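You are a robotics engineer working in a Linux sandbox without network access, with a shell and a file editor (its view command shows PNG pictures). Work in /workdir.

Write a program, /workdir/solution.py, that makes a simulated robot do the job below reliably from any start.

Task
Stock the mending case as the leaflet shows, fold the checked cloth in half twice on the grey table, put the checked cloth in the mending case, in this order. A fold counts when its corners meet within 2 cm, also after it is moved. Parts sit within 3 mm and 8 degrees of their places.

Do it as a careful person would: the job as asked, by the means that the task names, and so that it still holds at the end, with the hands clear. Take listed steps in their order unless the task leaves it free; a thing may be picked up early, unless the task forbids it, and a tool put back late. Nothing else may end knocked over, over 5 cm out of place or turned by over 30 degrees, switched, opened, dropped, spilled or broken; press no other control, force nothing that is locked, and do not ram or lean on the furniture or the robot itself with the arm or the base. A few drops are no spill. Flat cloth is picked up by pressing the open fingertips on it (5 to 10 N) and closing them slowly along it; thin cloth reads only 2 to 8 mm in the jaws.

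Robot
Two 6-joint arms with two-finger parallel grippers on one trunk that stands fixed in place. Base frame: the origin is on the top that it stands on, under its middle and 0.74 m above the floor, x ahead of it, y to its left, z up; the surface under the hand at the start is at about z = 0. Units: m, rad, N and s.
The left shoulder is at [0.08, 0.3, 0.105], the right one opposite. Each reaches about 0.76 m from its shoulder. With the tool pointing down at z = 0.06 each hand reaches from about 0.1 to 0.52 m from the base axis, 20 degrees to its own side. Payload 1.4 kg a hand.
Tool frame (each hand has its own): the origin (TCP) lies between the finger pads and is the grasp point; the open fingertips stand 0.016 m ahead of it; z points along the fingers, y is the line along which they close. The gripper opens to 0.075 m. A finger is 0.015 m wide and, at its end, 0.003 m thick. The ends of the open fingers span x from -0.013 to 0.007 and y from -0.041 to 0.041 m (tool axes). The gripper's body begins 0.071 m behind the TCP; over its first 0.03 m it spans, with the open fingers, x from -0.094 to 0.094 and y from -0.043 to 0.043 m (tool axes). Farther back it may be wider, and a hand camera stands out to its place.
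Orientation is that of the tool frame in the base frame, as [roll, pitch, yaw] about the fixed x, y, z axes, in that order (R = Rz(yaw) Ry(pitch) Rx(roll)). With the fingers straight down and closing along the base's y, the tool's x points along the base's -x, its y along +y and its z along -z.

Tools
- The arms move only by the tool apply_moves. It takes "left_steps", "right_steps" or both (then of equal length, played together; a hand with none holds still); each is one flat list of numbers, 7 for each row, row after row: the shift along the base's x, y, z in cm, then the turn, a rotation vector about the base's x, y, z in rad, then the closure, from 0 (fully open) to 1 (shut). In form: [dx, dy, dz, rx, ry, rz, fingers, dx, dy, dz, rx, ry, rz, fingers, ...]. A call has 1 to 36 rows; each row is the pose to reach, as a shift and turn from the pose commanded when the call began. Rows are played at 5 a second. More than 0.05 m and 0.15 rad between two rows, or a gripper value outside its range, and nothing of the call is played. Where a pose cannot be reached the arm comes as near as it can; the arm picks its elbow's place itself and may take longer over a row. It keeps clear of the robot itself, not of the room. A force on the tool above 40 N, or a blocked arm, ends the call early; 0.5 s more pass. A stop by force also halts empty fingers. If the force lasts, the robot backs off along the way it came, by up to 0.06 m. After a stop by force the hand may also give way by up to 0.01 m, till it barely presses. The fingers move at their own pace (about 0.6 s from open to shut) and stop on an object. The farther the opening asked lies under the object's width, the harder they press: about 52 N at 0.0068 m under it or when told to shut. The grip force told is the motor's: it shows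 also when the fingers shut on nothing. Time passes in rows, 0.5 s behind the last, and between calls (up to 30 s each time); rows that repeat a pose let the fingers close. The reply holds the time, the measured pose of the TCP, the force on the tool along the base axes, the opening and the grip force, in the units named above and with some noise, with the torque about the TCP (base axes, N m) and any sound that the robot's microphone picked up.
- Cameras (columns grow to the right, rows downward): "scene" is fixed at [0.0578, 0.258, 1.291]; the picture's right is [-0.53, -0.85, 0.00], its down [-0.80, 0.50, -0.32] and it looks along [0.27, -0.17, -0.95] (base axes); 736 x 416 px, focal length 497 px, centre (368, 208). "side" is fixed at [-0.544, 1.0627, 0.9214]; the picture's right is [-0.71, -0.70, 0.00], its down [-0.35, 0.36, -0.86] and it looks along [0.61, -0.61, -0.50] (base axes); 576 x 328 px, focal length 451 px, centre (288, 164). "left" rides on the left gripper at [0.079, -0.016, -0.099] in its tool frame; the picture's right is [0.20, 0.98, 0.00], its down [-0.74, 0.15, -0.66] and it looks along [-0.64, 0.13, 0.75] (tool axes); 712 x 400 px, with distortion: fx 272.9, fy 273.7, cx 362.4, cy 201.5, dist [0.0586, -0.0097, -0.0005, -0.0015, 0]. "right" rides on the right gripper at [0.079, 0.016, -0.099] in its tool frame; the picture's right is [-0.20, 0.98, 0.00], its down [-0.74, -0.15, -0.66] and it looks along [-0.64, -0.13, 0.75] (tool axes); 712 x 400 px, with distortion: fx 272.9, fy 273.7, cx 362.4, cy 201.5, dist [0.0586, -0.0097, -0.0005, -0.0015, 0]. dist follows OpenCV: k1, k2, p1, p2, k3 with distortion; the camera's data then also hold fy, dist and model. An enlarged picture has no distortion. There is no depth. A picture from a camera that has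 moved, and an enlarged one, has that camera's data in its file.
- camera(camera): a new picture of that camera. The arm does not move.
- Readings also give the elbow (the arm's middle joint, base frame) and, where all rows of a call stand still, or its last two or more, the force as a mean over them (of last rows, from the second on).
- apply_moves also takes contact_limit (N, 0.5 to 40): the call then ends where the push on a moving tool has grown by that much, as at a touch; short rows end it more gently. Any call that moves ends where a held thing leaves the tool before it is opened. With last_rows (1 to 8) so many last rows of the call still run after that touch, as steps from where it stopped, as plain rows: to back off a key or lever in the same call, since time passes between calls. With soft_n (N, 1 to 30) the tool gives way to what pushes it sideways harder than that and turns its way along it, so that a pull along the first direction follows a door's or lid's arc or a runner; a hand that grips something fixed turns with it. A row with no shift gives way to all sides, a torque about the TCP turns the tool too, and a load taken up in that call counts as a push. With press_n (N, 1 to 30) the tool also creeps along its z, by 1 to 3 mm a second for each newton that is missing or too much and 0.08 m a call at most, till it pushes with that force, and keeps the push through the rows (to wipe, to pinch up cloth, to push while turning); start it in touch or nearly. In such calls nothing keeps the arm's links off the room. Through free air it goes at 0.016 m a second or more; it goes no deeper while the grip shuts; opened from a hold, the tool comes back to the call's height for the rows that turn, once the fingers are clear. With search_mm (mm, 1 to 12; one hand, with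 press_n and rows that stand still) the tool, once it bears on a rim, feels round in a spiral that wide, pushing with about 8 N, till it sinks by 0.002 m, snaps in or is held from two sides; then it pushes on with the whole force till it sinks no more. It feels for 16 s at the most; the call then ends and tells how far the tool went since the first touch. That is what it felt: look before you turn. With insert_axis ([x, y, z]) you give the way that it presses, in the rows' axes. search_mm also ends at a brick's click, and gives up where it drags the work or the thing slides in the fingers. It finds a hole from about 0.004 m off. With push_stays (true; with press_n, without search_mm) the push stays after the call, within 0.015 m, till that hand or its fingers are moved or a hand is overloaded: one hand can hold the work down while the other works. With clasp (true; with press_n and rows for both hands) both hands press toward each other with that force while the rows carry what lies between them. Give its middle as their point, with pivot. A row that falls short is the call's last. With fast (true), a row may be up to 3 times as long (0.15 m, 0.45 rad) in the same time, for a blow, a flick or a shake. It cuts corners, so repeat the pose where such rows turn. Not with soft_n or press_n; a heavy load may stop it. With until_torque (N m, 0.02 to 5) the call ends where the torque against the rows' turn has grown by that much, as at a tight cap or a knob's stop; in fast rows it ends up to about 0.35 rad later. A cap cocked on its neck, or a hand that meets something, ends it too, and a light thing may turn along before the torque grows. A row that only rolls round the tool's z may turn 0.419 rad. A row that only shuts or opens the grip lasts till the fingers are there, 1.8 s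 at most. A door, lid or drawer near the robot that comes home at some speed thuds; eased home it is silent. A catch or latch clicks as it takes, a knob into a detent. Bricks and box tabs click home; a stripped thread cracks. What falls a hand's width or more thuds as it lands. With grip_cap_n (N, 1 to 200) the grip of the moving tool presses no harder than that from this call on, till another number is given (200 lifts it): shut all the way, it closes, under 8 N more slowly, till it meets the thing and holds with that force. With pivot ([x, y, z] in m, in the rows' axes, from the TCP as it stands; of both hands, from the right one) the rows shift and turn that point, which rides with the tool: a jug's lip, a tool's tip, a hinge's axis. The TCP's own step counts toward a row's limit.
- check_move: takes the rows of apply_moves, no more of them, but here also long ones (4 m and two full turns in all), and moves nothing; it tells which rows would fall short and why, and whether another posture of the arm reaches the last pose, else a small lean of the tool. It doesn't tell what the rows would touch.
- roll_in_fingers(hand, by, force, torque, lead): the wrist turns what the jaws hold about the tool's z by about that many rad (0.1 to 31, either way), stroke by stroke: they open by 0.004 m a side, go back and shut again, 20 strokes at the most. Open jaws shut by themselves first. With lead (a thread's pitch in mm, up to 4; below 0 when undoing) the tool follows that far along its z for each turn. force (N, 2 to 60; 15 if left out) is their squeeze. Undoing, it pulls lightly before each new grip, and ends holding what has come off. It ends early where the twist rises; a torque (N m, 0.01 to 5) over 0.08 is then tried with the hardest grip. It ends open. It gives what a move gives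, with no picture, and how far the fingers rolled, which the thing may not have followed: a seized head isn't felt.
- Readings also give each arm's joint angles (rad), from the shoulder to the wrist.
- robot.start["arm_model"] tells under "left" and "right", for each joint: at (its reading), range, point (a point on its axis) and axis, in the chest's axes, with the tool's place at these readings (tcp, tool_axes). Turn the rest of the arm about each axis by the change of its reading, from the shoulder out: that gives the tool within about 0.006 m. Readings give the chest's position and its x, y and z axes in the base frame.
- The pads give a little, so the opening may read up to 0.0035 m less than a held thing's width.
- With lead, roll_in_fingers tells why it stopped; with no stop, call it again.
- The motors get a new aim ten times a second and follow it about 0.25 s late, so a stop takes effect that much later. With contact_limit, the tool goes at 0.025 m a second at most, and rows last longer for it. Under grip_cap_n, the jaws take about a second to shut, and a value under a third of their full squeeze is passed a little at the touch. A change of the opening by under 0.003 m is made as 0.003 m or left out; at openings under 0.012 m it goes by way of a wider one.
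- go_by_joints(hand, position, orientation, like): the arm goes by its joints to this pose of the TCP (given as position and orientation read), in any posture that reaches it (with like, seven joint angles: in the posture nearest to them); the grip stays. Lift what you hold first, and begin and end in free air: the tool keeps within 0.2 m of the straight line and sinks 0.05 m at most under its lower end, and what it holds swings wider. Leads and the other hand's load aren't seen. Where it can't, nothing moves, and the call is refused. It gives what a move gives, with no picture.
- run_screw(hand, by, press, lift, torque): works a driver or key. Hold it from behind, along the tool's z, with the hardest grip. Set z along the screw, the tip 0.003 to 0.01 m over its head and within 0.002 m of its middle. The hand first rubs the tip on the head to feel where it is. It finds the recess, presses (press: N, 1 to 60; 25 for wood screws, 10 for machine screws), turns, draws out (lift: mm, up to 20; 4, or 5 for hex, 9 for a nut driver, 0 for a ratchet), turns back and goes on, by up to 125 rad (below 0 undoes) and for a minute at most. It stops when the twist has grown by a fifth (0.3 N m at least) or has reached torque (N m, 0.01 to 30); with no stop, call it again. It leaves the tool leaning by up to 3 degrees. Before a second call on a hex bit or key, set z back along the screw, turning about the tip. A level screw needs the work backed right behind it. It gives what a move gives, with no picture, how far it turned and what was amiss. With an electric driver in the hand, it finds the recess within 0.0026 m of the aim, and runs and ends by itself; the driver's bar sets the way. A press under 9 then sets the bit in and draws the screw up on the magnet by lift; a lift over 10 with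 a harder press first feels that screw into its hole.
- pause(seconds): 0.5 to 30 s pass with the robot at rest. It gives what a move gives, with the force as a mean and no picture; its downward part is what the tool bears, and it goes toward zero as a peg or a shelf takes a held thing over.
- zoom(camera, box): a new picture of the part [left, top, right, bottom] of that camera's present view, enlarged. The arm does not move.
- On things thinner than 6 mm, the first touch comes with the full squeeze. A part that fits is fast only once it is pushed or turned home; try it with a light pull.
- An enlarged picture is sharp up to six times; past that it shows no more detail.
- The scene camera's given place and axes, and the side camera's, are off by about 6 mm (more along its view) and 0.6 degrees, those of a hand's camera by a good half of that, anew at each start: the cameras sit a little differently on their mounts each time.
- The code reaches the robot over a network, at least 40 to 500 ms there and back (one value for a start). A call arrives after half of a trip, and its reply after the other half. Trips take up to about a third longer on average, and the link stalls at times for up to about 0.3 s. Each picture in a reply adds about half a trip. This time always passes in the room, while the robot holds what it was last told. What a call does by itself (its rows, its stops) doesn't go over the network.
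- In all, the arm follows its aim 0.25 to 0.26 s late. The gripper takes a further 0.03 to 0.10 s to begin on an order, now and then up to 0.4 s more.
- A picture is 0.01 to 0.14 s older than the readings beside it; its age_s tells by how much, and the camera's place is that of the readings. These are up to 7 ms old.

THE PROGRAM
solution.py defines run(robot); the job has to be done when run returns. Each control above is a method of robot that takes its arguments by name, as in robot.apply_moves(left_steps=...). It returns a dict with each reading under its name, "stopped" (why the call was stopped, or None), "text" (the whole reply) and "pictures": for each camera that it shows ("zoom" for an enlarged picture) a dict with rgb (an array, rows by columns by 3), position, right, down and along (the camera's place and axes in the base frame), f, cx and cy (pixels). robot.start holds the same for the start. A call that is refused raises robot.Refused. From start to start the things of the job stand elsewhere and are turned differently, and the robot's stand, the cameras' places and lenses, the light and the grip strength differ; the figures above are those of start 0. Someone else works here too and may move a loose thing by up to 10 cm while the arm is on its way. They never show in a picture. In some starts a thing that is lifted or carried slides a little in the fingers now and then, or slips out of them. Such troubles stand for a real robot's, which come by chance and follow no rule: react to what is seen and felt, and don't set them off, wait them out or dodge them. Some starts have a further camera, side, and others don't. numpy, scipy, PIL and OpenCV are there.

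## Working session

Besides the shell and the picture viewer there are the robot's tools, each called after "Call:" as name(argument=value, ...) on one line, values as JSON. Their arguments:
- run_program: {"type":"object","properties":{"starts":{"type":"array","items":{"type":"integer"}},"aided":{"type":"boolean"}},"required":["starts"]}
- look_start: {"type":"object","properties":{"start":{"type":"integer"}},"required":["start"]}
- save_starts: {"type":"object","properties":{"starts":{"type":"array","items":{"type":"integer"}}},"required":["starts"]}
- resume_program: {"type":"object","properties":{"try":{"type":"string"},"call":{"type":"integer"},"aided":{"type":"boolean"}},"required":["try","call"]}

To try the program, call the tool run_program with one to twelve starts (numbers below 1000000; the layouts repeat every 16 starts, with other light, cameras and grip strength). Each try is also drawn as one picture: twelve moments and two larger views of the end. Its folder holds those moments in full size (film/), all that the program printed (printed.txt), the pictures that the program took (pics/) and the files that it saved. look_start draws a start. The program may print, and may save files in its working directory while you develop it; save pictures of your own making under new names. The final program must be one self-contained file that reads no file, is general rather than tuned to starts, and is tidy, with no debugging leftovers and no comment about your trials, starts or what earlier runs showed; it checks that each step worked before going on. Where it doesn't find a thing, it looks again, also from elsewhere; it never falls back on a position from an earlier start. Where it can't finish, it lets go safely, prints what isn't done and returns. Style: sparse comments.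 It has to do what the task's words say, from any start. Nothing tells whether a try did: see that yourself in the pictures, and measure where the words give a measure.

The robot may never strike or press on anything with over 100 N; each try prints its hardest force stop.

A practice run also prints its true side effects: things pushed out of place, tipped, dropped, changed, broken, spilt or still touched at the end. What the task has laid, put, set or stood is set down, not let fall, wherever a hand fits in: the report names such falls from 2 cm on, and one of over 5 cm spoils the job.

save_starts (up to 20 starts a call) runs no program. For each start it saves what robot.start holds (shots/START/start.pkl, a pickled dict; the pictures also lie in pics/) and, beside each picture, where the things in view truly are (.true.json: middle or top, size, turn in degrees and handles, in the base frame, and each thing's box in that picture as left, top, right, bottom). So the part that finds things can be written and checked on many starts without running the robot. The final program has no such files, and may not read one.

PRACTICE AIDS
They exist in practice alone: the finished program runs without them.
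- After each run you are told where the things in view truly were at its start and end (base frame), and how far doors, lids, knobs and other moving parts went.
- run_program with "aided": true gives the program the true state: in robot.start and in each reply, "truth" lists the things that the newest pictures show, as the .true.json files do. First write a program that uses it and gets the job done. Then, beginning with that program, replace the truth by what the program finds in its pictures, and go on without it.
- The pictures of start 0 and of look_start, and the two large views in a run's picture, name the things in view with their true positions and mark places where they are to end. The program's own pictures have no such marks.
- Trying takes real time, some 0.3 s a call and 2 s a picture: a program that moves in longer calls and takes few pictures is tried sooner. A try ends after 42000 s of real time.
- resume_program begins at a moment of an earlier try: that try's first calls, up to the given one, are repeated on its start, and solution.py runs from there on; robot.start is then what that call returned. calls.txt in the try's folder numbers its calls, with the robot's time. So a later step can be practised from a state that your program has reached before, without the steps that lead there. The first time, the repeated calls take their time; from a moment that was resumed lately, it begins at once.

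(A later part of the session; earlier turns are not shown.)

```bash
cd /workdir && cat src/7_cloth.py src/8_run.py
```

```text
# -------------------------------------------------------- seeing the cloth

CLOTH, LAYER = .333, .00105


def cloth_evidence(views, points, doubt=.2):
    """Above zero where the views show blue at the points, below zero where they show none."""
    points, evidence = points + 2 * LAYER * Z, 0
    for view in views:
        pixels, weight = view.project(points), view.eye[2] / ((points - view.eye) ** 2).sum(-1)
        evidence = evidence + weight * (lookup(view.blueness, pixels) - doubt) * view.shows(pixels)
    return evidence


class Sheet:
    """The rectangle round the cloth, and the share of it that the cloth fills."""

    def __init__(self, frame, size, filled=1.):
        self.frame, self.size, self.filled = frame, np.array(size), filled
    def __repr__(self): return f'sheet {np.round(place(self.frame)[:2] * 1000)} {heading(self.frame[:3, 0]):.2f} {np.round(self.size * 1000)} {self.filled:.2f}'  #D

    def folds(self, play=.04, filled=.78):
        """How often the cloth is folded in half; None if its outline fits no such folds."""
        halved = self.size < .75 * CLOTH
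        return halved.sum() if self.filled > filled and (abs(self.size - CLOTH / (1 + halved)) < play).all() else None

    def points(self, spare=0.):
        return apply(self.frame, grid(*[np.linspace(-half, half, 12) for half in self.size / 2 + spare], [0]))

    def edges(self):
        """For each edge: a frame in its middle with x inward, and the cloth's length and width from there."""
        return [(self.frame @ pose(0 * Z, rot(i * PI / 2 * Z)) @ pose(-self.size[i % 2] / 2 * X), *np.roll(self.size, i))
                for i in range(4)]

    def corners(self):
        return [edge @ pose(-width / 2 * Y) for edge, _, width in self.edges()]

    def facing(self, direction):
        """The same rectangle with its x axis as near to the direction as can be."""
        edge, *size = max(self.edges(), key=lambda each: each[0][:3, 0] @ direction)
        return Sheet(pose(place(self.frame), edge), size, self.filled)

    def arc(self, drift, turn):
        """Closely spaced motions that drift and turn the cloth evenly; the drift turns along with the cloth."""
        middle = place(self.frame)
        shares = np.pad(np.linspace(0, 1, int((norm(drift) + .11 * abs(turn)) / .011) + 2), 2, 'edge')
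        chords = (shares * np.sinc(shares * turn / 2 / PI))[:, None] * (rot(np.outer(shares * turn / 2, Z)) @ drift)
        return pose(middle + chords, rot(np.outer(shares * turn, Z))) @ pose(-middle)

    def tows(self, drift, turn):
        """Spots by which to tow the cloth so that friction turns it as asked, each with the drift that fits it."""
        middle = place(self.frame)
        rests, spots = (self.points(spare) - middle for spare in (-.01, -.035))
        drifts = drift + grid(span(.24, .01), span(.24, .01), [0])
        drags = unit(drifts[:, None] + turn * np.cross(Z, rests))
        force, moment = drags.mean(1), np.cross(rests, drags)[..., 2:].mean(1)
        off_line = abs(force @ np.cross(Z, spots).T - moment) / (norm(force)[:, None] + 1e-6)
        misfit = norm(drifts - drift)[:, None] + 5 * off_line + .2 * abs(unit(force) @ spots.T - .04)
        return zip(misfit.min(0), middle + spots, drifts[misfit.argmin(0)])


def find_sheet(views, room, direction):
    step = .0015
    along_x, along_y = span(TABLE_HALF[0], step), span(TABLE_HALF[1], step)
    points = room.grounded(apply(room.table, grid(along_x, along_y, [0]))).reshape(len(along_x), -1, 3)
    blue = (cloth_evidence(views, points) > 0).astype(np.uint8)
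    blue[blue > 0] = body_distance(points[blue > 0] + .01 * Z) > .01
    blue = cv2.morphologyEx(blue, cv2.MORPH_OPEN, np.ones((3, 3)))
    blue = cv2.morphologyEx(blue, cv2.MORPH_CLOSE, cv2.getStructuringElement(cv2.MORPH_ELLIPSE, (31, 31)))
    _, labels, stats, _ = cv2.connectedComponentsWithStats(blue)
    areas = np.r_[0, stats[1:, cv2.CC_STAT_AREA]] * step ** 2
    if areas.max() < .004:
        return None
    middle, size, degrees = cv2.minAreaRect(points[labels == areas.argmax(), :2].astype(np.float32))
    return Sheet(planar(np.array([*middle, np.radians(degrees)])), size, areas.max() / np.prod(size)).facing(direction)


def find_corner(views, guess, along, across, reach=.03):
    """The corner near the guess from which the cloth extends along and across; None if there is none."""
    for outside, inside, step, turns in ((reach + .02, reach + .04, .002, span(.24, .06)), (.032, .06, .0008, span(.15, .025))):
        steps = np.arange(-outside, inside, step)
        fits = []
        for turn in turns:
            axes = np.array([along, across]) @ rot(turn * Z).T
            evidence = cloth_evidence(views, guess + grid(steps, steps) @ axes, .08).reshape(len(steps), -1) * step ** 2
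            sums = evidence[::-1, ::-1].cumsum(0).cumsum(1)[::-1, ::-1]
            offset = steps[[*np.unravel_index(sums.argmax(), sums.shape)]] - step / 2
            fits.append((sums.max() - evidence.clip(0).sum(), (evidence > 0).sum() * step ** 2, offset, axes))
        _, area, offset, (along, across) = max(fits, key=lambda fit: fit[0])
        if area < .0004 or offset.min() < .006 - outside:
            return None
        guess = guess + offset @ [along, across]
    return guess


# ----------------------------------------------------------------- folding

PINCH_FORCE, PEAK_FORCE, PIN_FORCE = 9, 18, 3.5
T = {}  #D


def squeeze(rig, poses, opening, shut=.001, cap=200):
    """Shut the fingers slowly while the hands take the poses given for each opening."""
    openings = np.r_[np.linspace(opening, .012, 10)[1:], np.full(8, shut)]
    for _ in range(4):
        try:
            return rig.play({arm: ([posed(max(each, .01)) for each in openings], openings)
                             for arm, posed in poses.items()}, grip_cap_n=cap)
        except Stopped as stop:
            # Cloth that gives way between the fingers is reported as a lost hold.
            if 'left the tool' not in str(stop):
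                raise
            openings = openings[openings <= max(shut, *(arm.gap for arm in poses))]


class Fold:
    """Both hands pinch up the far end of the cloth and bring it onto the other end."""

    def __init__(self, rig, sheet):
        self.rig, self.arms = rig, rig.arms
        edge, _, width = min(sheet.edges(), key=lambda each: each[0][0, 0])
        self.onward = edge[:3, 0]
        self.corners = {arm: place(edge) - width / 2 * self.inward(arm) for arm in self.arms}
        self.insets, self.splays = dict(zip(self.arms, self.INSETS)), dict(zip(self.arms, self.SPLAYS))

    def inward(self, arm):
        return np.cross(Z, self.onward) * (1 if arm is self.rig.left else -1)

    def tool(self, arm, onward, height, tilt=0., opening=0.):
        """The pose with the rear fingertip at this place from the hand's corner; a tilt points the fingers back."""
        turn = rot(tilt * np.cross(Z, self.onward))
        matrix = turn @ hand_down(heading(self.inward(arm)), self.splays[arm])
        point = self.corners[arm] + self.insets[arm] * self.inward(arm) + onward * self.onward
        return at_tip(point + (height + .006 * abs(matrix[2, 0])) * Z + opening / 2 * turn @ self.onward, matrix)

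    def go(self, *stops, arms=None, step=.012, opening=None):
        self.rig.carry({arm: [self.tool(arm, *stop) for stop in stops] for arm in arms or self.arms}, step, opening)

    def see_corners(self, arms, toward, reach=.03):
        overview = self.rig.look(np.vstack([corner + grid([-.1, .1], [-.1, .1], [0]) for corner in self.corners.values()]))
        for arm in arms:
            corner = find_corner([arm.look(), overview], self.corners[arm], toward * self.onward, self.inward(arm), reach)
            dev_corner(arm, corner)  #D
            if corner is None:
                raise Trouble('a corner of the cloth is not where it should be')
            self.corners[arm] = corner

    def spacing(self):
        return norm(self.corners[self.rig.left] - self.corners[self.rig.right])

    def square_up(self, middle):
        spacing, self.onward = self.spacing() + self.STRETCH, -X
        self.corners = {arm: middle - spacing / 2 * self.inward(arm) for arm in self.arms}

    def within_reach(self):
        """Splay the hands as far as they need to reach their corners; returns whether that is enough."""
        for arm in self.arms:
            while not arm.reaches(np.array([self.tool(arm, -.016, height) for height in (-.01, .02)]), .08).all():
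                self.splays[arm] += .04
                if self.splays[arm] > .82:
                    return False
        return True

    def take_up(self):
        arms = self.arms
        for arm in arms:
            arm.set_opening(.04)
            arm.travel(*arm.leaning([shifted(self.tool(arm, .05, .05), -.07 * (self.LAYERS - 1) * self.inward(arm))]))
        for attempt in range(4):
            self.pinch(arms, attempt)
            dev('GAP', *[arm.gap * 1000 for arm in self.arms])  #D
            arms = self.missed()
            if not arms:
                return
        raise Trouble('the fingers did not catch the cloth')

    def missed(self):
        return [arm for arm in self.arms if arm.gap < 1.2 * LAYER]

    def pinch(self, arms, attempt):
        """Gather the edge between one fingertip on the cloth and one that sweeps in from beside it."""
        depths = dict(zip(self.arms, np.add(self.DEPTHS, .002 * attempt)))
        opening = max(depths.values()) + .008

        def tool(arm, height, gap):
            if self.LAYERS == 1:
                return self.tool(arm, depths[arm] - opening, height, -.03, gap)
            return self.tool(arm, depths[arm], height, -.0022 / max(gap, .025), -gap)

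        def pressed(arm, gap):
            return arm.pressing(shifted(tool(arm, 0, gap), self.LEAD * self.onward), PINCH_FORCE, self.PUSH * self.onward)

        for arm in arms:
            arm.set_opening(opening)
        self.rig.carry({arm: [tool(arm, .04, opening)] for arm in arms})
        self.see_corners(arms, 1)
        self.within_reach()
        for arm in arms:
            arm.settle(tool(arm, .002 + .005 * self.LAYERS, opening))
        self.rig.play({arm: ([arm.pressing(tool(arm, 0, opening), PINCH_FORCE * share) for share in (0, .3, .6, 1, 1)], None)
                       for arm in arms})
        dev_now(self.rig, 'pressed'); dev_look(arms)  #D
        self.rig.play({arm: ([pressed(arm, opening)], None) for arm in arms})
        dev_now(self.rig, 'loaded')  #D
        squeeze(self.rig, {arm: partial(pressed, arm) for arm in arms}, opening)
        dev_now(self.rig, 'shut'); dev_look(arms)  #D
        self.rig.carry({arm: [shifted(arm.tool, height * Z) for height in (0, .012)] for arm in arms}, .006)

    def settle(self, *stop):
        for arm in self.arms:
            arm.settle(self.tool(arm, *stop), .008)

    def pin_and_open(self, onward, toward, opening, arms):
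        """Hold the cloth down with one finger while the other one opens, a little higher, onward or back."""
        openings = np.r_[0, 0, np.linspace(0, opening, 7)]
        forces = np.minimum(2 * np.arange(9), PIN_FORCE)
        self.rig.play({arm: ([arm.pressing(self.tool(arm, onward + min(toward, 0) * gap, 0, -.07 * toward, gap), force)
                              for gap, force in zip(openings, forces)], openings) for arm in arms})
        self.rig.carry({arm: [shifted(arm.tool, height * Z) for height in (.006, .05)] for arm in arms}, .008)
        dev_now(self.rig, 'open')  #D

    def stroke(self, onward, toward, length):
        self.go(*[(onward - .012, .05, -.08 * toward)] * 3, opening=0)
        self.go((onward - .012, .014, -.08 * toward), (onward, .008, -.08 * toward), step=.008)
        self.pin_and_open(onward, toward, length, self.arms)

    def leave(self):
        self.rig.carry({arm: [shifted(arm.goal, .02 * Z), shifted(arm.goal, .05 * Z - .06 * self.inward(arm))] for arm in self.arms})
        [arm.look() for arm in self.arms]  #D


class FirstFold(Fold):
    """The cloth is lifted and laid down turned over, so that the crease left by the pinch ends up lying flat."""
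    LAYERS, INSETS, DEPTHS, SPLAYS, STRETCH = 1, (.021, .021), (.032, .032), (.15, .15), .011
    LEAD, PUSH = 0, 0
    SHORT, SKEW, ALONG = .016, .019, .009

    def aim_at_other_end(self):
        """Take the corners of the lying end as the goal, as far as the spacing of the held ones allows."""
        (left, right), spacing = self.arms, self.spacing()
        self.see_corners(self.arms, 1, .05)
        dev_held(self.arms); dev_now(self.rig, 'aimed')  #D
        self.corners[right] = self.corners[right] + self.SKEW * self.onward
        across = unit(self.corners[right] - self.corners[left])
        middle = (self.corners[left] + self.corners[right]) / 2 + self.ALONG * across
        self.onward = np.cross(across, Z)
        self.corners = {left: middle - spacing / 2 * across, right: middle + spacing / 2 * across}
        self.within_reach()

    def make(self, beside):
        self.take_up()
        self.go((.02, .08, .1), (.02, .16, .4))
        self.square_up(beside + [.47, .19, 0])
        self.go((.01, .27, .8), (.01, .34, 1.1), (.01, .34, 1.1))
        dev_now(self.rig, 'hanging'); self.rig.look()  #D
        self.splays = dict(zip(self.arms, self.SPLAYS))
        self.go((.035, .31, 1), (.075, .28, .8), (.2, .16, .3))
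        dev_now(self.rig, 'trailing'); dev_look(self.arms)  #D
        self.corners = {arm: corner + .045 * self.onward for arm, corner in self.corners.items()}
        self.go((.115, .12, .1), (.06, .06))
        short = self.SHORT
        self.aim_at_other_end()
        arc = [(short + back, height) for back, height in ((.028, .06), (.011, .032), (.009, .03))]
        self.go(arc[0], arc[1], arc[1])
        self.aim_at_other_end()
        self.go(arc[2], (short + .002, .012))
        self.settle(short, .007)
        dev_now(self.rig, 'down'); dev_look(self.arms)  #D
        gaps = np.array([.008, .02, .035, .05, .05])
        self.rig.play({arm: ([self.tool(arm, short - .85 * gap, .008, 0, gap) for gap in gaps], gaps) for arm in self.arms})
        dev_now(self.rig, 'wide'); dev_look(self.arms)  #D
        self.go((short - .044, .04, 0, .05), step=.008)
        dev_now(self.rig, 'open'); dev_look(self.arms)  #D
        self.go(*[(short - .007, .04)] * 2, opening=0)
        self.settle(short - .007, .022)
        self.rig.play({arm: ([arm.pressing(self.tool(arm, short - .014 + height / 3, height), force) for height, force in
                              ((.016, 0), (.012, 1), (.008, 2), (.004, 3), (.002, 4), (.002, 4), (.002, 0), (.01, 0))], None) for arm in self.arms})
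        dev_now(self.rig, 'flat')  #D
        self.leave()
        return Sheet(pose(np.mean([*self.corners.values()], 0) - CLOTH / 4 * X), [CLOTH / 2, CLOTH])


class SecondFold(Fold):
    """The far end is turned over onto the near one. The right hand has the corners, the left one the first fold."""
    LAYERS, INSETS, DEPTHS, SPLAYS, STRETCH = 2, (.028, .032), (.03, .0285), (.6, .55), .005
< truncated lines 288-350 >
...ack_lying_end(.05)
        self.insets = dict(zip(self.arms, np.add(self.INSETS, [-.003, .003])))
        dev_held(self.arms)  #D
        self.go((self.LANDING - .042, .03, self.TILT))
        onward = self.roll_to_middle()
        self.settle(onward, .01, self.TILT)
        dev_now(self.rig, 'down'); dev_step(self)  #D
        self.stroke_open(onward)
        self.leave()
        return Sheet(pose(self.corners[self.rig.right] + CLOTH / 4 * (X + Y)), [CLOTH / 2, CLOTH / 2])

    def stroke_open(self, onward):
        """Let go of the pinched ridge, which now lies folded back, and stroke it flat."""
        gaps = np.array([.008, .014, .02, .02])
        self.rig.play({arm: ([self.tool(arm, onward + gap / 2, .01, self.TILT, -gap) for gap in gaps], gaps) for arm in self.arms})
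        dev_now(self.rig, 'wide')  #D
        self.go((onward + .022, .02, self.TILT, -.02), (onward + .035, .05, .2, -.02), step=.006)
        dev_now(self.rig, 'open'); dev_step(self)  #D
        left, right = self.arms
        self.insets = {left: .022, right: .042}
        self.stroke(onward - .02, 1, .066)
        dev_step(self)  #D
        self.leave()
        self.see_corners([right], -1)
        right.stand_aside(self.corners[right] + grid(span(.12, .04), span(.12, .04), [0]))
        self.arms, self.corners[left], self.insets[left], self.splays[left] = [left], self.corners[right], 0, .1
        self.onward = rot(PI / 4 * Z) @ self.onward
        left.travel(self.tool(left, -.07, .05))
        self.stroke(-.058, 1, .072)


TOW_PATH = [(.11, -.015, 0), (0, 0, 0), (-.055, .018, 0), (-.102, -.008, 0), (-.106, -.055, 0), (-.086, -.095, 0)]


def astride(corner, lean, inward, height, gap):
    """The pose over a corner with the inner fingertip at this place and the outer one a little lower."""
    turn = rot(-.003 / max(gap + .003, .024) * Y)
    return corner @ at_tip([inward, 0, height] - gap / 2 * turn @ X, turn @ hand_down(-PI / 2, lean))


class Folder:
    """Folds the cloth and lays it in the case."""

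    def __init__(self, rig):
        self.rig, self.room, self.failures = rig, rig.room, 0
        self.sheet = self.peak = None
        self.beside = max(self.tray[1, 3] + .15, .55 * self.tray[1, 3] + .08) * Y

    @property
    def tray(self):
        return self.room.case @ pose(TRAY_MIDDLE, rot(PI / 2 * Z))

    def survey(self):
        """See all of the cloth, with a hand camera too where the scene camera's sight is blocked."""
        rig = self.rig
        area = self.sheet.points(.04) if self.sheet else self.room.free_spots(.05)
        direction, views = self.sheet.frame[:3, 0] if self.sheet else X, []
        for attempt in range(5):
            if attempt < 2:
                for arm in rig.arms:
                    arm.stand_aside(area)
                views = [rig.look(area + .3 * (area - area.mean(0)))]
            else:
                views += self.look_closer(area[cloth_evidence(views, area) == 0] if self.sheet else area)
            self.sheet = find_sheet(views, self.room, direction)
            area = self.sheet.points(.015) if self.sheet else self.room.free_spots(.05)
            if self.sheet and (cloth_evidence(views, area) == 0).mean() <= .02 * attempt:
                dev_cloth(self.sheet)  #D
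                return self.sheet
        raise Trouble('the cloth was not found')

    def look_closer(self, points):
        for arm in sorted(self.rig.arms, key=lambda arm: norm(points.mean(0) - place(arm.root))):
            tools = arm.viewpoints(points.mean(0), (.24, .42), 1500, .025)
            tools = tools[tools[:, 2, 3] > .1]
            with suppress(Trouble):
                arm.go_to_any(tools[np.argsort(.01 * arm.effort(tools) - arm.sees(tools, points).mean(1))])
                return [arm.look()]
        return []

    def slides(self, goal, turn):
        """Fingertip spots, drift and turn of slides toward the goal, best first. An open cloth needs both hands."""
        rig, sheet, middle = self.rig, self.sheet, place(self.sheet.frame)
        long = sheet.size > .75 * CLOTH
        across = Y if long.all() else sheet.frame[:3, long.argmax()] * np.sign(sheet.frame[1, long.argmax()])
        choices = []
        for part in (turn, .75 * turn, turn / 2, 0):
            drift, left_over = rot(-part / 2 * Z) @ (goal - middle) / np.sinc(part / 2 / PI), .12 * abs(turn - part)
            if long.any():
                lead = .06 * unit(drift)[0] * long.all()
                choices += [(left_over + abs(ahead - lead) / 2, dict(zip(rig.arms, middle + ahead * X + np.outer([.12, -.12], across))),
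                             drift, part) for ahead in span(.06 if long.all() else .03, .03)]
            if not long.all():
                choices += [(left_over + misfit + .01 * norm(spot - place(arm.root)), {arm: spot}, fitting, part)
                            for misfit, spot, fitting in sheet.tows(drift, part) for arm in rig.arms]
        return [choice[1:] for choice in sorted(choices, key=lambda choice: choice[0])]

    def plan_slides(self, goal, turn):
        """The cloth's motions and the hands' ways for the slides that there is room for."""
        def room_round(points):
            return np.minimum(self.room.distance(points), body_distance(points)).min()

        def ways_for(arm, points, turns):
            for twist in (0, .5, -.5, 1, -1):
                yaws = heading(arm.outward(points.mean(0))) + turns - turns.mean() + twist
                way = np.array(arm.leaning(at_tip(points, hand_down(yaws))))
                if arm.clearance(shifted(way, (.01 + points[0, 2]) * Z), 0, alone=True).min() > .012:
                    yield way

        def apart(ways):
            joints = [backward(arm.root, way) for arm, way in zip(self.rig.arms, ways)]
            return min(self.rig.left.apart(*joints).min(), .04) if ways[1:] else .04

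        area, offered = self.sheet.points(-.008) + .012 * Z, []
        for spots, drift, part in self.slides(goal, turn):
            if offered.count(set(spots)) == (2 if self.sheet.folds() else 5):
                continue
            motions = self.sheet.arc(drift, part)
            tracks = {arm: self.room.grounded(apply(motions, [spot])[:, 0]) for arm, spot in spots.items()}
            if any(abs(norm(flat(track - place(arm.root))) - .39).max() > .2 for arm, track in tracks.items()):
                continue
            if room_round(apply(motions, area)) < min(room_round(area) - .005, .005):
                continue
            ways = max(product(*(ways_for(arm, track, heading(motions[:, :3, 0])) for arm, track in tracks.items())),
                       key=apart, default=None)
            if ways and apart(ways) > .02:
                offered.append(set(spots))
                yield motions, dict(zip(spots, ways))

    def slide(self, goal, turn):
        """Slide the cloth along an arc under the fingertips."""
        rig = self.rig
        for motions, ways in self.plan_slides(goal, turn):
            with suppress(Trouble):
                for arm in rig.arms:
                    if arm not in ways:
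                        arm.stand_aside(apply(motions[::4], self.sheet.points(.05)).reshape(-1, 3))
                for arm, way in ways.items():
                    arm.set_opening(0)
                    arm.travel(arm.raised(way[0], .05))
                if rig.allows({arm: [*way, arm.raised(way[-1], .06)] for arm, way in ways.items()}):
                    break
        else:
            raise Trouble('there is no room to slide the cloth')
        rig.carry({arm: [shifted(way[0], .01 * Z)] for arm, way in ways.items()})
        rig.play({arm: ([arm.pressing(tool, min(2 * row, 3)) for row, tool in enumerate(way)], None)
                  for arm, way in ways.items()})
        rig.carry({arm: [shifted(way[-1], .05 * Z)] for arm, way in ways.items()})
        self.sheet.frame = motions[-4] @ self.sheet.frame
        dev('slide', goal, turn, *[arm.side for arm in ways], *[tip(w[[0, -1]])[:, :2].round(2).ravel() for w in ways.values()], 'expect', self.sheet)  #D
        self.survey()

    def arrange(self, goal, yaw, play=.016):
        for attempt in range(7):
            turn = rotvec(pose(goal, rot(yaw * Z)) @ inverse(self.sheet.frame))[2]
            if max(.13 * abs(turn), norm(place(self.sheet.frame) - goal)) < play + .003 * attempt:
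                return
            self.slide(goal, turn)
        raise Trouble('the cloth does not slide')

    def fold(self, kind):
        if kind is FirstFold:
            self.sheet = self.sheet.facing(X)
            self.arrange(self.beside + [.3, .16, 0], 0)
        else:
            self.arrange(self.beside + [.285, .125, 0], -PI / 2)
        fold = kind(self.rig, self.sheet)
        if not fold.within_reach():
            raise Trouble('the cloth is out of reach')
        dev('splays', *fold.splays.values()); save_state(self, self.rig, f'ready{kind.LAYERS}')  #D
        self.sheet = fold.make(self.beside)
        self.survey()

    def fold_twice(self):
        folds = self.survey().folds()
        while folds != 2:
            if folds is None:
                raise Trouble('the cloth does not lie flat and square')
            self.fold((FirstFold, SecondFold)[folds])
            if self.sheet.folds() != folds + 1:
                raise Trouble('a fold did not come out right')
            save_state(self, self.rig, f'fold{folds + 1}')  #D
            folds += 1

    def pinch_peak(self, arm, depth):
        """Take hold of the corner where both folds meet. Returns its frame, with x along the diagonal."""
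        peak = min(self.sheet.corners(), key=lambda corner: norm(place(corner) - self.peak)) @ pose(0 * Z, rot(PI / 4 * Z))
        peak[:3, 3], opening = self.room.grounded(place(peak)), depth + .008
        leans = np.arange(0, .9, .02)
        tools = astride(peak, leans, depth, .025, opening)
        lean = leans[(arm.reaches(tools, .08) + np.minimum(arm.clearance(tools, opening), .015)).argmax()]
        arm.set_opening(opening)
        arm.travel(*arm.leaning([astride(peak, lean, depth, .05, opening)]))
        arm.settle(astride(peak, lean, depth, .025, opening))
        arm.look()  #D
        arm.follow([arm.pressing(astride(peak, lean, depth, height, opening), share * PEAK_FORCE)
                    for height, share in ((.014, 0), (.008, 0), (.004, .3), (.004, .7), (.004, 1), (.004, 1))])
        squeeze(self.rig, {arm: lambda gap: arm.pressing(
            astride(peak, lean, depth + min(opening - gap, .01), .004, gap), PEAK_FORCE)}, opening, 0, 25)
        arm.look(); dev_cloth('shut')  #D
        with suppress(Stopped):
            self.rig.carry({arm: [shifted(arm.tool, height * Z) for height in (0, .035)]})
        dev('GAP', arm.gap * 1000); arm.look(); dev_cloth('lifted')  #D
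        if arm.gap < .7 * LAYER:
            raise Trouble('the fingers did not catch the folded cloth')
        return peak

    def draw_in(self, depth):
        """Tow the cloth over the side wall of the case, and swing it round so that it ends square to the tray."""
        rig, arm = self.rig, self.rig.right
        rig.left.stand_aside(grid(np.linspace(.1, .55, 8), np.linspace(-.4, .2, 12), [0]))
        peak = inverse(self.tray) @ self.pinch_peak(arm, depth)
        trailing, way = apply(peak, .15 * X), []
        for stop in [stop for stop in TOW_PATH[:-3] if stop[0] < peak[0, 3]] + TOW_PATH[-3:]:
            for spot in np.linspace(place(peak), stop, int(norm(stop - place(peak)) / .011) + 2)[1:]:
                peak = pose(spot, rot(heading(trailing - spot) * Z))
                trailing = apply(peak, .15 * X)
                way.append(self.tray @ peak @ at_tip([.04, 0, .043], hand_down(-PI / 2)))
        try:
            rig.carry({arm: way + [shifted(way[-1], self.tray[:3, :3] @ [.002, .012, -.03])]})
        finally:
            self.peak = tip(arm.tool)
        arm.look(); dev_cloth('laid'); dev('GAP', arm.gap * 1000)  #D
        arm.follow([shifted(arm.goal, gap / 4 * Z) for gap in (.012, .02, .03)], [.012, .02, .03])
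        arm.withdraw()
        self.sheet.frame = self.tray

    def overhang(self):
        square = Sheet(inverse(self.tray) @ self.sheet.frame, [CLOTH / 2] * 2)
        return abs(square.points()[:, :2]).max() - (CASE_SIDE - WALL)

    def stow(self):
        if self.failures:
            self.survey()
        if self.peak is None:
            follow_case(self.rig)
            self.arrange(flat(apply(self.tray, [.275, .02, 0])), -PI / 2, .025)
            self.peak = place(self.sheet.frame) + CLOTH / 4 * (X - Y)
            save_state(self, self.rig, 'slid')  #D
        if self.overhang() > .05:
            self.draw_in(.045 + .004 * self.failures)
            self.survey()
        for _ in range(3):
            dev('NOTE overhang', self.overhang() * 1000)  #D
            if self.overhang() < .004:
                return
            self.slide(flat(place(self.tray)), PI / 4 - (heading(self.sheet.frame[:3, 0]) + PI / 4) % (PI / 2))
        if self.overhang() > .01:
            raise Trouble('the cloth does not lie inside the case')

    def recover(self):
        """Lower what the hands hold, open them and lift them clear."""
        for arm in self.rig.arms:
            arm.retake_aim()
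        holding = [arm for arm in self.rig.arms if arm.opening < .002 and arm.gap > .7 * LAYER]
        if holding:
            with suppress(*SETBACKS):
                self.rig.carry({arm: [shifted(arm.goal, min(.02 - tip(arm.goal)[2], 0) * Z)] for arm in holding})
        for arm in self.rig.arms:
            if arm in holding or tip(arm.tool)[2] < .04:
                with suppress(*SETBACKS):
                    arm.set_opening(max(arm.gap, .03))
                    arm.withdraw()

    def persist(self, step):
        for self.failures in range(5):
            try:
                return step()
            except SETBACKS as trouble:
                dev('TROUBLE', trouble, [(x.name, x.lineno) for x in traceback.extract_tb(trouble.__traceback__)])  #D
                reason = trouble
                self.recover()
        raise reason


# ----------------------------------------------------------------- the job

def run(robot):
    rig = Rig(robot)
    ahead, faults = ['stock the case', 'fold the cloth twice', 'put the cloth in the case'], []
    try:
        learn_room(rig)
        faults += Stocker(rig).stock_all()
        ahead.pop(0)
        folder = Folder(rig)
        save_state(folder, rig, 'stocked')  #D
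        for step in (folder.fold_twice, folder.stow):
            folder.persist(step)
            ahead.pop(0)
        if folder.sheet.folds(.025, .85) != 2:
            faults.append('the corners of the folded cloth may not meet within 2 cm')
    except SETBACKS as trouble:
        faults.append(f'{", ".join(ahead)} ({trouble})')
    dev('END', faults)  #D
    print('Not done: ' + '; '.join(faults) if faults else 'Done.')
```

```bash
cd /workdir && (timeout 500 python3 -u mock.py 0 2>&1 | grep -v TIGHT | tail -15); for s in 309 312 315; do ls runs/162_start$s/pics | grep png | tail -32 | tr '\n' ' '; echo; cat runs/162_start$s/printed.txt; done
```

```text
Traceback (most recent call last):
  File "/workdir/mock.py", line 38, in <module>
  File "solution.py", line 2456, in run
    rig = Rig(robot)
  File "solution.py", line 1263, in __init__
    self.scene = Camera(self, 'scene')
                 ~~~~~~^^^^^^^^^^^^^^^
  File "solution.py", line 957, in __init__
    picture = rig.call('camera', camera=name)['pictures'][name]
              ~~~~~~~~^^^^^^^^^^^^^^^^^^^^^^^
  File "solution.py", line 1274, in call
    for arm in self.arms:
               ^^^^^^^^^
AttributeError: 'Rig' object has no attribute 'arms'
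756_zoom.png 767_zoom.png 768_zoom.png 769_zoom.png 782_zoom.png 783_zoom.png 784_zoom.png 786_zoom.png 787_zoom.png 788_zoom.png 805_zoom.png 826_zoom.png 827_zoom.png 847_zoom.png 858_zoom.png 859_zoom.png 860_zoom.png 868_zoom.png 874_zoom.png 875_zoom.png 879_zoom.png 880_zoom.png 881_zoom.png 884_zoom.png 885_zoom.png 886_zoom.png 898_zoom.png 899_zoom.png 912_zoom.png 915_zoom.png 926_zoom.png 946_zoom.png 
Not done: set the tape measure in its place (stopped in row 7 (right hand): the held thing left the tool; the commanded pose is now the measured one)
480_zoom.png 497_zoom.png 507_zoom.png 508_zoom.png 509_zoom.png 521_zoom.png 522_zoom.png 523_zoom.png 525_zoom.png 526_zoom.png 527_zoom.png 544_zoom.png 572_zoom.png 602_zoom.png 612_zoom.png 613_zoom.png 614_zoom.png 622_zoom.png 628_zoom.png 629_zoom.png 633_zoom.png 634_zoom.png 635_zoom.png 638_zoom.png 639_zoom.png 640_zoom.png 653_zoom.png 654_zoom.png 666_zoom.png 671_zoom.png 683_zoom.png 702_zoom.png 
Done.
501_zoom.png 518_zoom.png 530_zoom.png 531_zoom.png 532_zoom.png 543_zoom.png 544_zoom.png 545_zoom.png 547_zoom.png 548_zoom.png 550_zoom.png 566_zoom.png 584_zoom.png 595_zoom.png 596_zoom.png 597_zoom.png 605_zoom.png 610_zoom.png 611_zoom.png 615_zoom.png 616_zoom.png 617_zoom.png 621_zoom.png 622_zoom.png 623_zoom.png 635_zoom.png 636_zoom.png 649_zoom.png 652_zoom.png 666_zoom.png 684_zoom.png 695_zoom.png 
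Not done: the corners of the folded cloth may not meet within 2 cm
```

```bash
cd /workdir && cat mock.py; sed -n 286,352p src/7_cloth.py; sed -n 950,965p solution.py; sed -n 1255,1290p solution.py
```

```text
"""mock.py starts...: dry-run the built solution.py's cloth main with ideal kinematics and vision"""
import sys,pickle,os,types,numpy as np
src=open('/workdir/solution.py').read()
for n in map(int,sys.argv[1:]):
    M=types.ModuleType('sol'); sys.modules['sol']=M; G=M.__dict__; exec(compile(src,'solution.py','exec'),G)
    start=pickle.load(open(f'/workdir/shots/{n}/start.pkl','rb')); os.makedirs('/tmp/mock',exist_ok=True); os.chdir('/tmp/mock')
    R=G['Rotation']; pose=G['pose']
    class Robot:
        class Refused(Exception): pass
        def __init__(s):
            s.start=start; s.r={k:v for k,v in start.items() if k!='pictures'}; s.r['text']=''; s.r['stopped']=None
        def apply_moves(s,**k):
            for h in ('left','right'):
                if h+'_steps' in k:
                    rows=np.array(k[h+'_steps']).reshape(-1,7); d=np.diff(np.vstack([np.zeros(7),rows]),axis=0)
                    assert len(rows)<=36 and np.isfinite(rows).all()
                    if np.linalg.norm(d[:,:3],axis=1).max()>5 or np.linalg.norm(d[:,3:6],axis=1).max()>.15: raise s.Refused('row too long')
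                    l=rows[-1]; s.r[h+'_position']=np.array(s.r[h+'_position'])+l[:3]/100
                    s.r[h+'_orientation']=(R.from_rotvec(l[3:6])*R.from_euler('xyz',s.r[h+'_orientation'])).as_euler('xyz'); s.r[h+'_finger_gap']=max(.075*(1-l[6]),.003)
            s.r['clock']+=len(rows)/5+.8; return dict(s.r)
        def check_move(s,**k): return dict(text='')
        def pause(s,**k): return dict(s.r)
        def camera(s,**k): return dict(s.r)
        def go_by_joints(s,**k): return dict(s.r)
    G['Arm'].look=lambda s,p=None:None; G['Rig'].look=lambda s,p=None:None
    G['find_corner']=lambda v,g,*a,**k:g; G['dev_now']=lambda *a:None; G['save_state']=lambda *a:None; G['true_corners']=lambda r:None
    def tc(r):
        fr=sys._getframe(1)
        if fr.f_code.co_name not in('trial','loc'): return None
        while 'f' not in fr.f_locals: fr=fr.f_back
        return fr.f_locals['f'].sheet.frame[:3,3]+[-.083,-.083,0]+np.random.rand(4,3)*.01
    G['true_corners']=tc
    def fs(views,room,d):
        f=sys._getframe(1).f_locals['self']
        return f.sheet or G['Sheet'](pose(G['apply'](room.case,[.1,.36,0]),G['rot'](.2*G['Z'])),[.34,.34],.93)
    G['find_sheet']=fs; G['fit_checks']=lambda v,c,s,r:(1,c[:3,3],c[:3,:2].T); G['margin']=lambda *a:np.random.rand()*.025; G['cloth_evidence']=lambda v,p:-np.ones(len(p))
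    G["follow_case"]=lambda r:None
    G['run'](Robot()); print('==',n); os.system("grep -v '^[0-9]* [0-9]*s    ' log.txt | grep -E 'TIGHT|CRASH|slide|END|TROUBLE' | cut -c1-210")
    """The far end is turned over onto the near one. The right hand has the corners, the left one the first fold."""
    LAYERS, INSETS, DEPTHS, SPLAYS, STRETCH = 2, (.028, .032), (.03, .0285), (.6, .55), .005
    LEAD, PUSH = .005, 2
    TILT, HALF, LANDING = .35, .161, -.027

    def see_corners(self, arms, toward, reach=.03):
        """The raised first fold looks nearer than it is, so its corner is put at the known width."""
        super().see_corners(arms, toward, reach)
        left, right = self.arms
        if left in arms:
            width = (self.corners[left] - self.corners[right]) @ self.inward(right)
            dev('NOTE width', width * 1000)  #D
            self.corners[left] = self.corners[left] + (CLOTH / 2 - width) * self.inward(right)

    def missed(self):
        """The right hand has also missed where the lower layer stays behind on the table."""
        right = self.rig.right
        self.go(*[(.042, .022)] * 2)
        behind = tip(right.tool) + grid(span(.006, .002) - .026, span(.03, .002)) @ [self.onward, self.inward(right)]
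        covered = (cloth_evidence([right.look()], self.rig.room.grounded(behind)) > 0).mean()
        dev('NOTE behind', covered); dev_now(self.rig, 'checked')  #D
        empty = super().missed()
        arms = [arm for arm in self.arms if arm in empty or arm is right and covered > .12]
        if arms:
            self.go((.026, .014), (.026, .006))
            self.pin_and_open(.03, -1, .042, arms)
        return arms

    def track_lying_end(self, reach=.03):
        """Follow the lying end, which the pull drags along and turns a little."""
        (left, right), before = self.arms, dict(self.corners)
        self.see_corners([right], -1, reach)
        turn = rot((before[right] - self.corners[right])[1] / CLOTH * Z)
        self.onward = turn @ self.onward
        self.corners[left] = self.corners[right] + turn @ (before[left] - before[right])

    def roll_to_middle(self):
        """Pull level until the new fold has rolled to the middle; it moves half as far as the hands."""
        right, onward = self.rig.right, self.LANDING - .028
        for share in (.55, 1):
            self.settle(onward, .021, self.TILT)
            before = self.corners[right]
            with suppress(Trouble):
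                self.track_lying_end()
            onward += (before - self.corners[right]) @ self.onward
            guess = self.corners[right] - self.HALF * self.onward + .005 * Z
            crease = find_corner([self.rig.look(guess + grid([-.12, .12], [-.12, .12], [0]))], guess, self.onward, self.inward(right))
            goal = self.LANDING if crease is None else onward + 2.1 * (guess - crease) @ self.onward
            dev('NOTE roll', onward * 1000, crease is not None and (guess - crease) @ self.onward * 1000, goal * 1000)  #D
            goal = np.clip(.55 * goal + .45 * self.LANDING, self.LANDING - .02, self.LANDING + .006)
            onward += max(goal - onward, 0) * share
        self.settle(onward, .02, self.TILT)
        return onward

    def make(self, beside):
        self.take_up()
        self.go((.05, .08))
        self.square_up(beside + [.28, .16, 0])
        self.splays = dict(zip(self.arms, (.68, .44)))
        dev_now(self.rig, 'lift'); dev_look(self.arms)  #D
        self.go((-.14, .17, .3), (-.18, .17, .5))
        self.go((-.14, .11, .4))
        self.go((-.085, .05, self.TILT))
        dev_now(self.rig, 'low')  #D
        self.track_lying_end(.05)
        self.insets = dict(zip(self.arms, np.add(self.INSETS, [-.003, .003])))
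        dev_held(self.arms)  #D
    aside = norm(centres - eye) ** 2 - along ** 2
    return ((aside < radii ** 2) & (along > 0) & (along < norm(points - eye)[:, None])).any(1)


class Camera:
    def __init__(self, rig, name):
        self.rig, self.name = rig, name
        picture = rig.call('camera', camera=name)['pictures'][name]
        self.frame, self.size = picture_frame(picture), np.array(picture['rgb'].shape[1::-1])
        self.focal, self.centre = picture['f'], np.array([picture['cx'], picture['cy']])
        self.cast = tint(grey_of(picture['rgb'])) - TABLE_TINT

    def pixels(self, local):
        return self.centre + self.focal * local[..., :2] / np.maximum(local[..., 2:], .005)

    def take(self, frame, screens, points=None):


class Rig:
    """The robot with its arms and cameras."""

    def __init__(self, robot):
        self.robot, self.reading, self.room = robot, robot.start, Room()
        self.random = np.random.default_rng(0)
        self.scene = Camera(self, 'scene')
        self.left, self.right = self.arms = Arm(self, 'left'), Arm(self, 'right')

    def call(self, control, **arguments):
        try:
            reply = getattr(self.robot, control)(**arguments)
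        except self.robot.Refused as refusal:
            dev('REFUSED', control, str(refusal))  #D
            raise Trouble(f'the robot refused {control}: {refusal}') from None
        if 'right_position' in reply:
            self.reading = reply
            for arm in self.arms:
                arm.take_reading()
        note_call(self, control, arguments, reply)  #D
        return reply

    def allows(self, ways):
        """Whether the robot's own check passes the hands' lists of poses."""
        steps = {}
        for arm, tools in ways.items():
            tools = np.array(tools)[np.unique(np.linspace(0, len(tools) - 1, 30).astype(int))]
            steps.update(arm.steps(arm.aim_for(tools), np.full(len(tools), arm.opening)))
        text = self.call('check_move', **steps)['text']
        dev('check', text[:200], level=2 if 'fall short' in text else 3)  #D
        return 'fall short' not in text

    def play(self, plans, **options):
        """Play poses and openings, given for each arm that moves."""
```

```bash
cd /workdir && cat t85.py; python3 t85.py 162_start309 847 859 868 874 875 879 881 884 886 898 899 912 915 926 946
```

```text
import sys,glob,cv2,numpy as np
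run=sys.argv[1]; ims=[]
for n in sys.argv[2:]:
    f=glob.glob(f'runs/{run}/pics/{int(n):03d}_*.png')[0]; im=cv2.resize(cv2.imread(f),(534,300)); cv2.putText(im,n,(5,18),0,.6,(0,255,255),1); ims.append(im)
while len(ims)%3: ims.append(0*ims[0])
cv2.imwrite('v/a.png',np.vstack([np.hstack(ims[i:i+3]) for i in range(0,len(ims),3)]))
```

View /workdir/v/a.png

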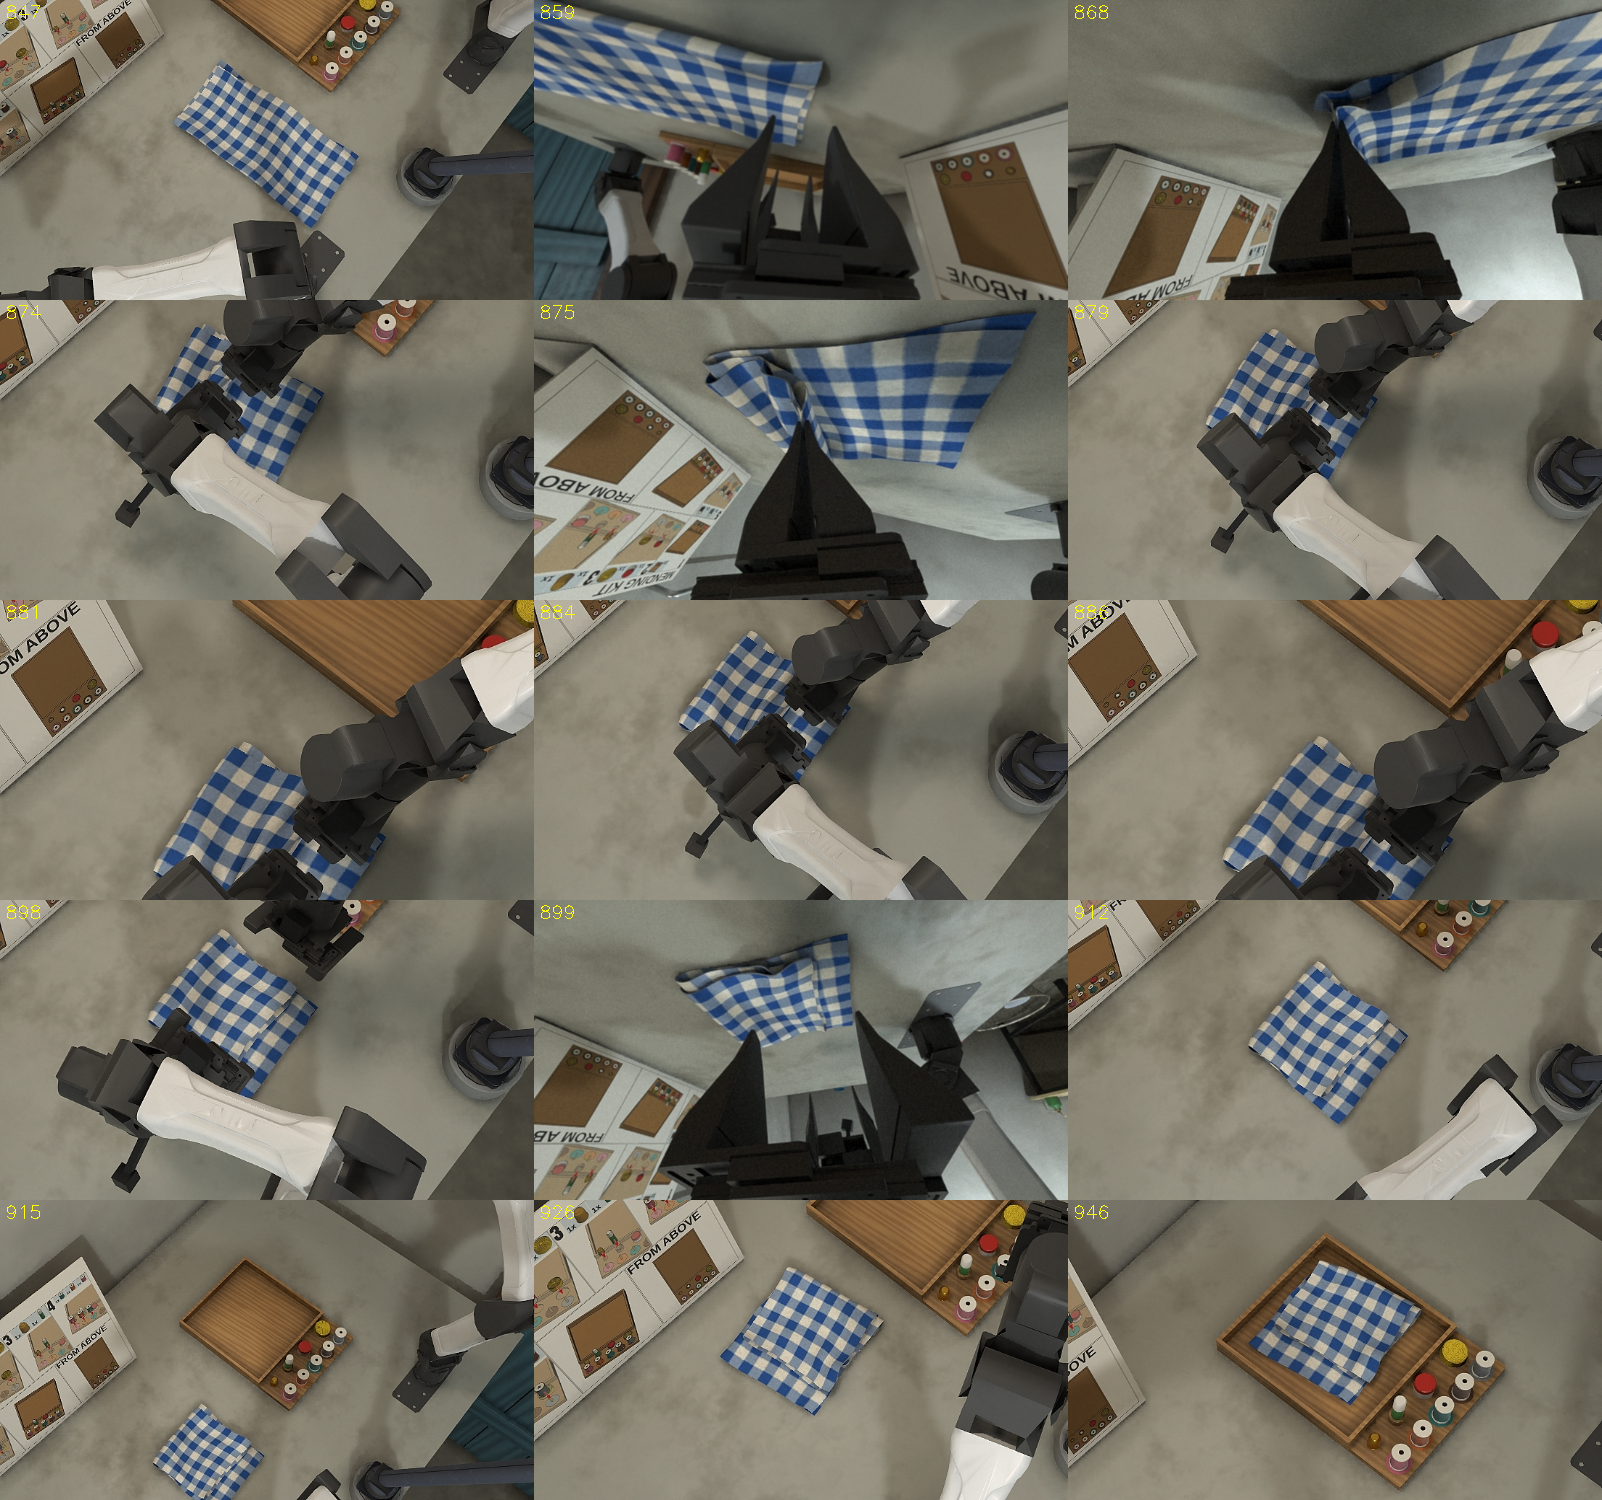

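```bash
cd /workdir && python3 t85.py 162_start312 602 613 622 629 639 654 666 683 702 && cp v/a.png v/b.png && python3 t85.py 162_start315 584 596 605 611 622 636 649 666 684 && python3 -c "
import cv2,numpy as np
cv2.imwrite('v/a.png',np.vstack([cv2.imread('v/b.png'),cv2.imread('v/a.png')]))"
```

```text
(no output)
```

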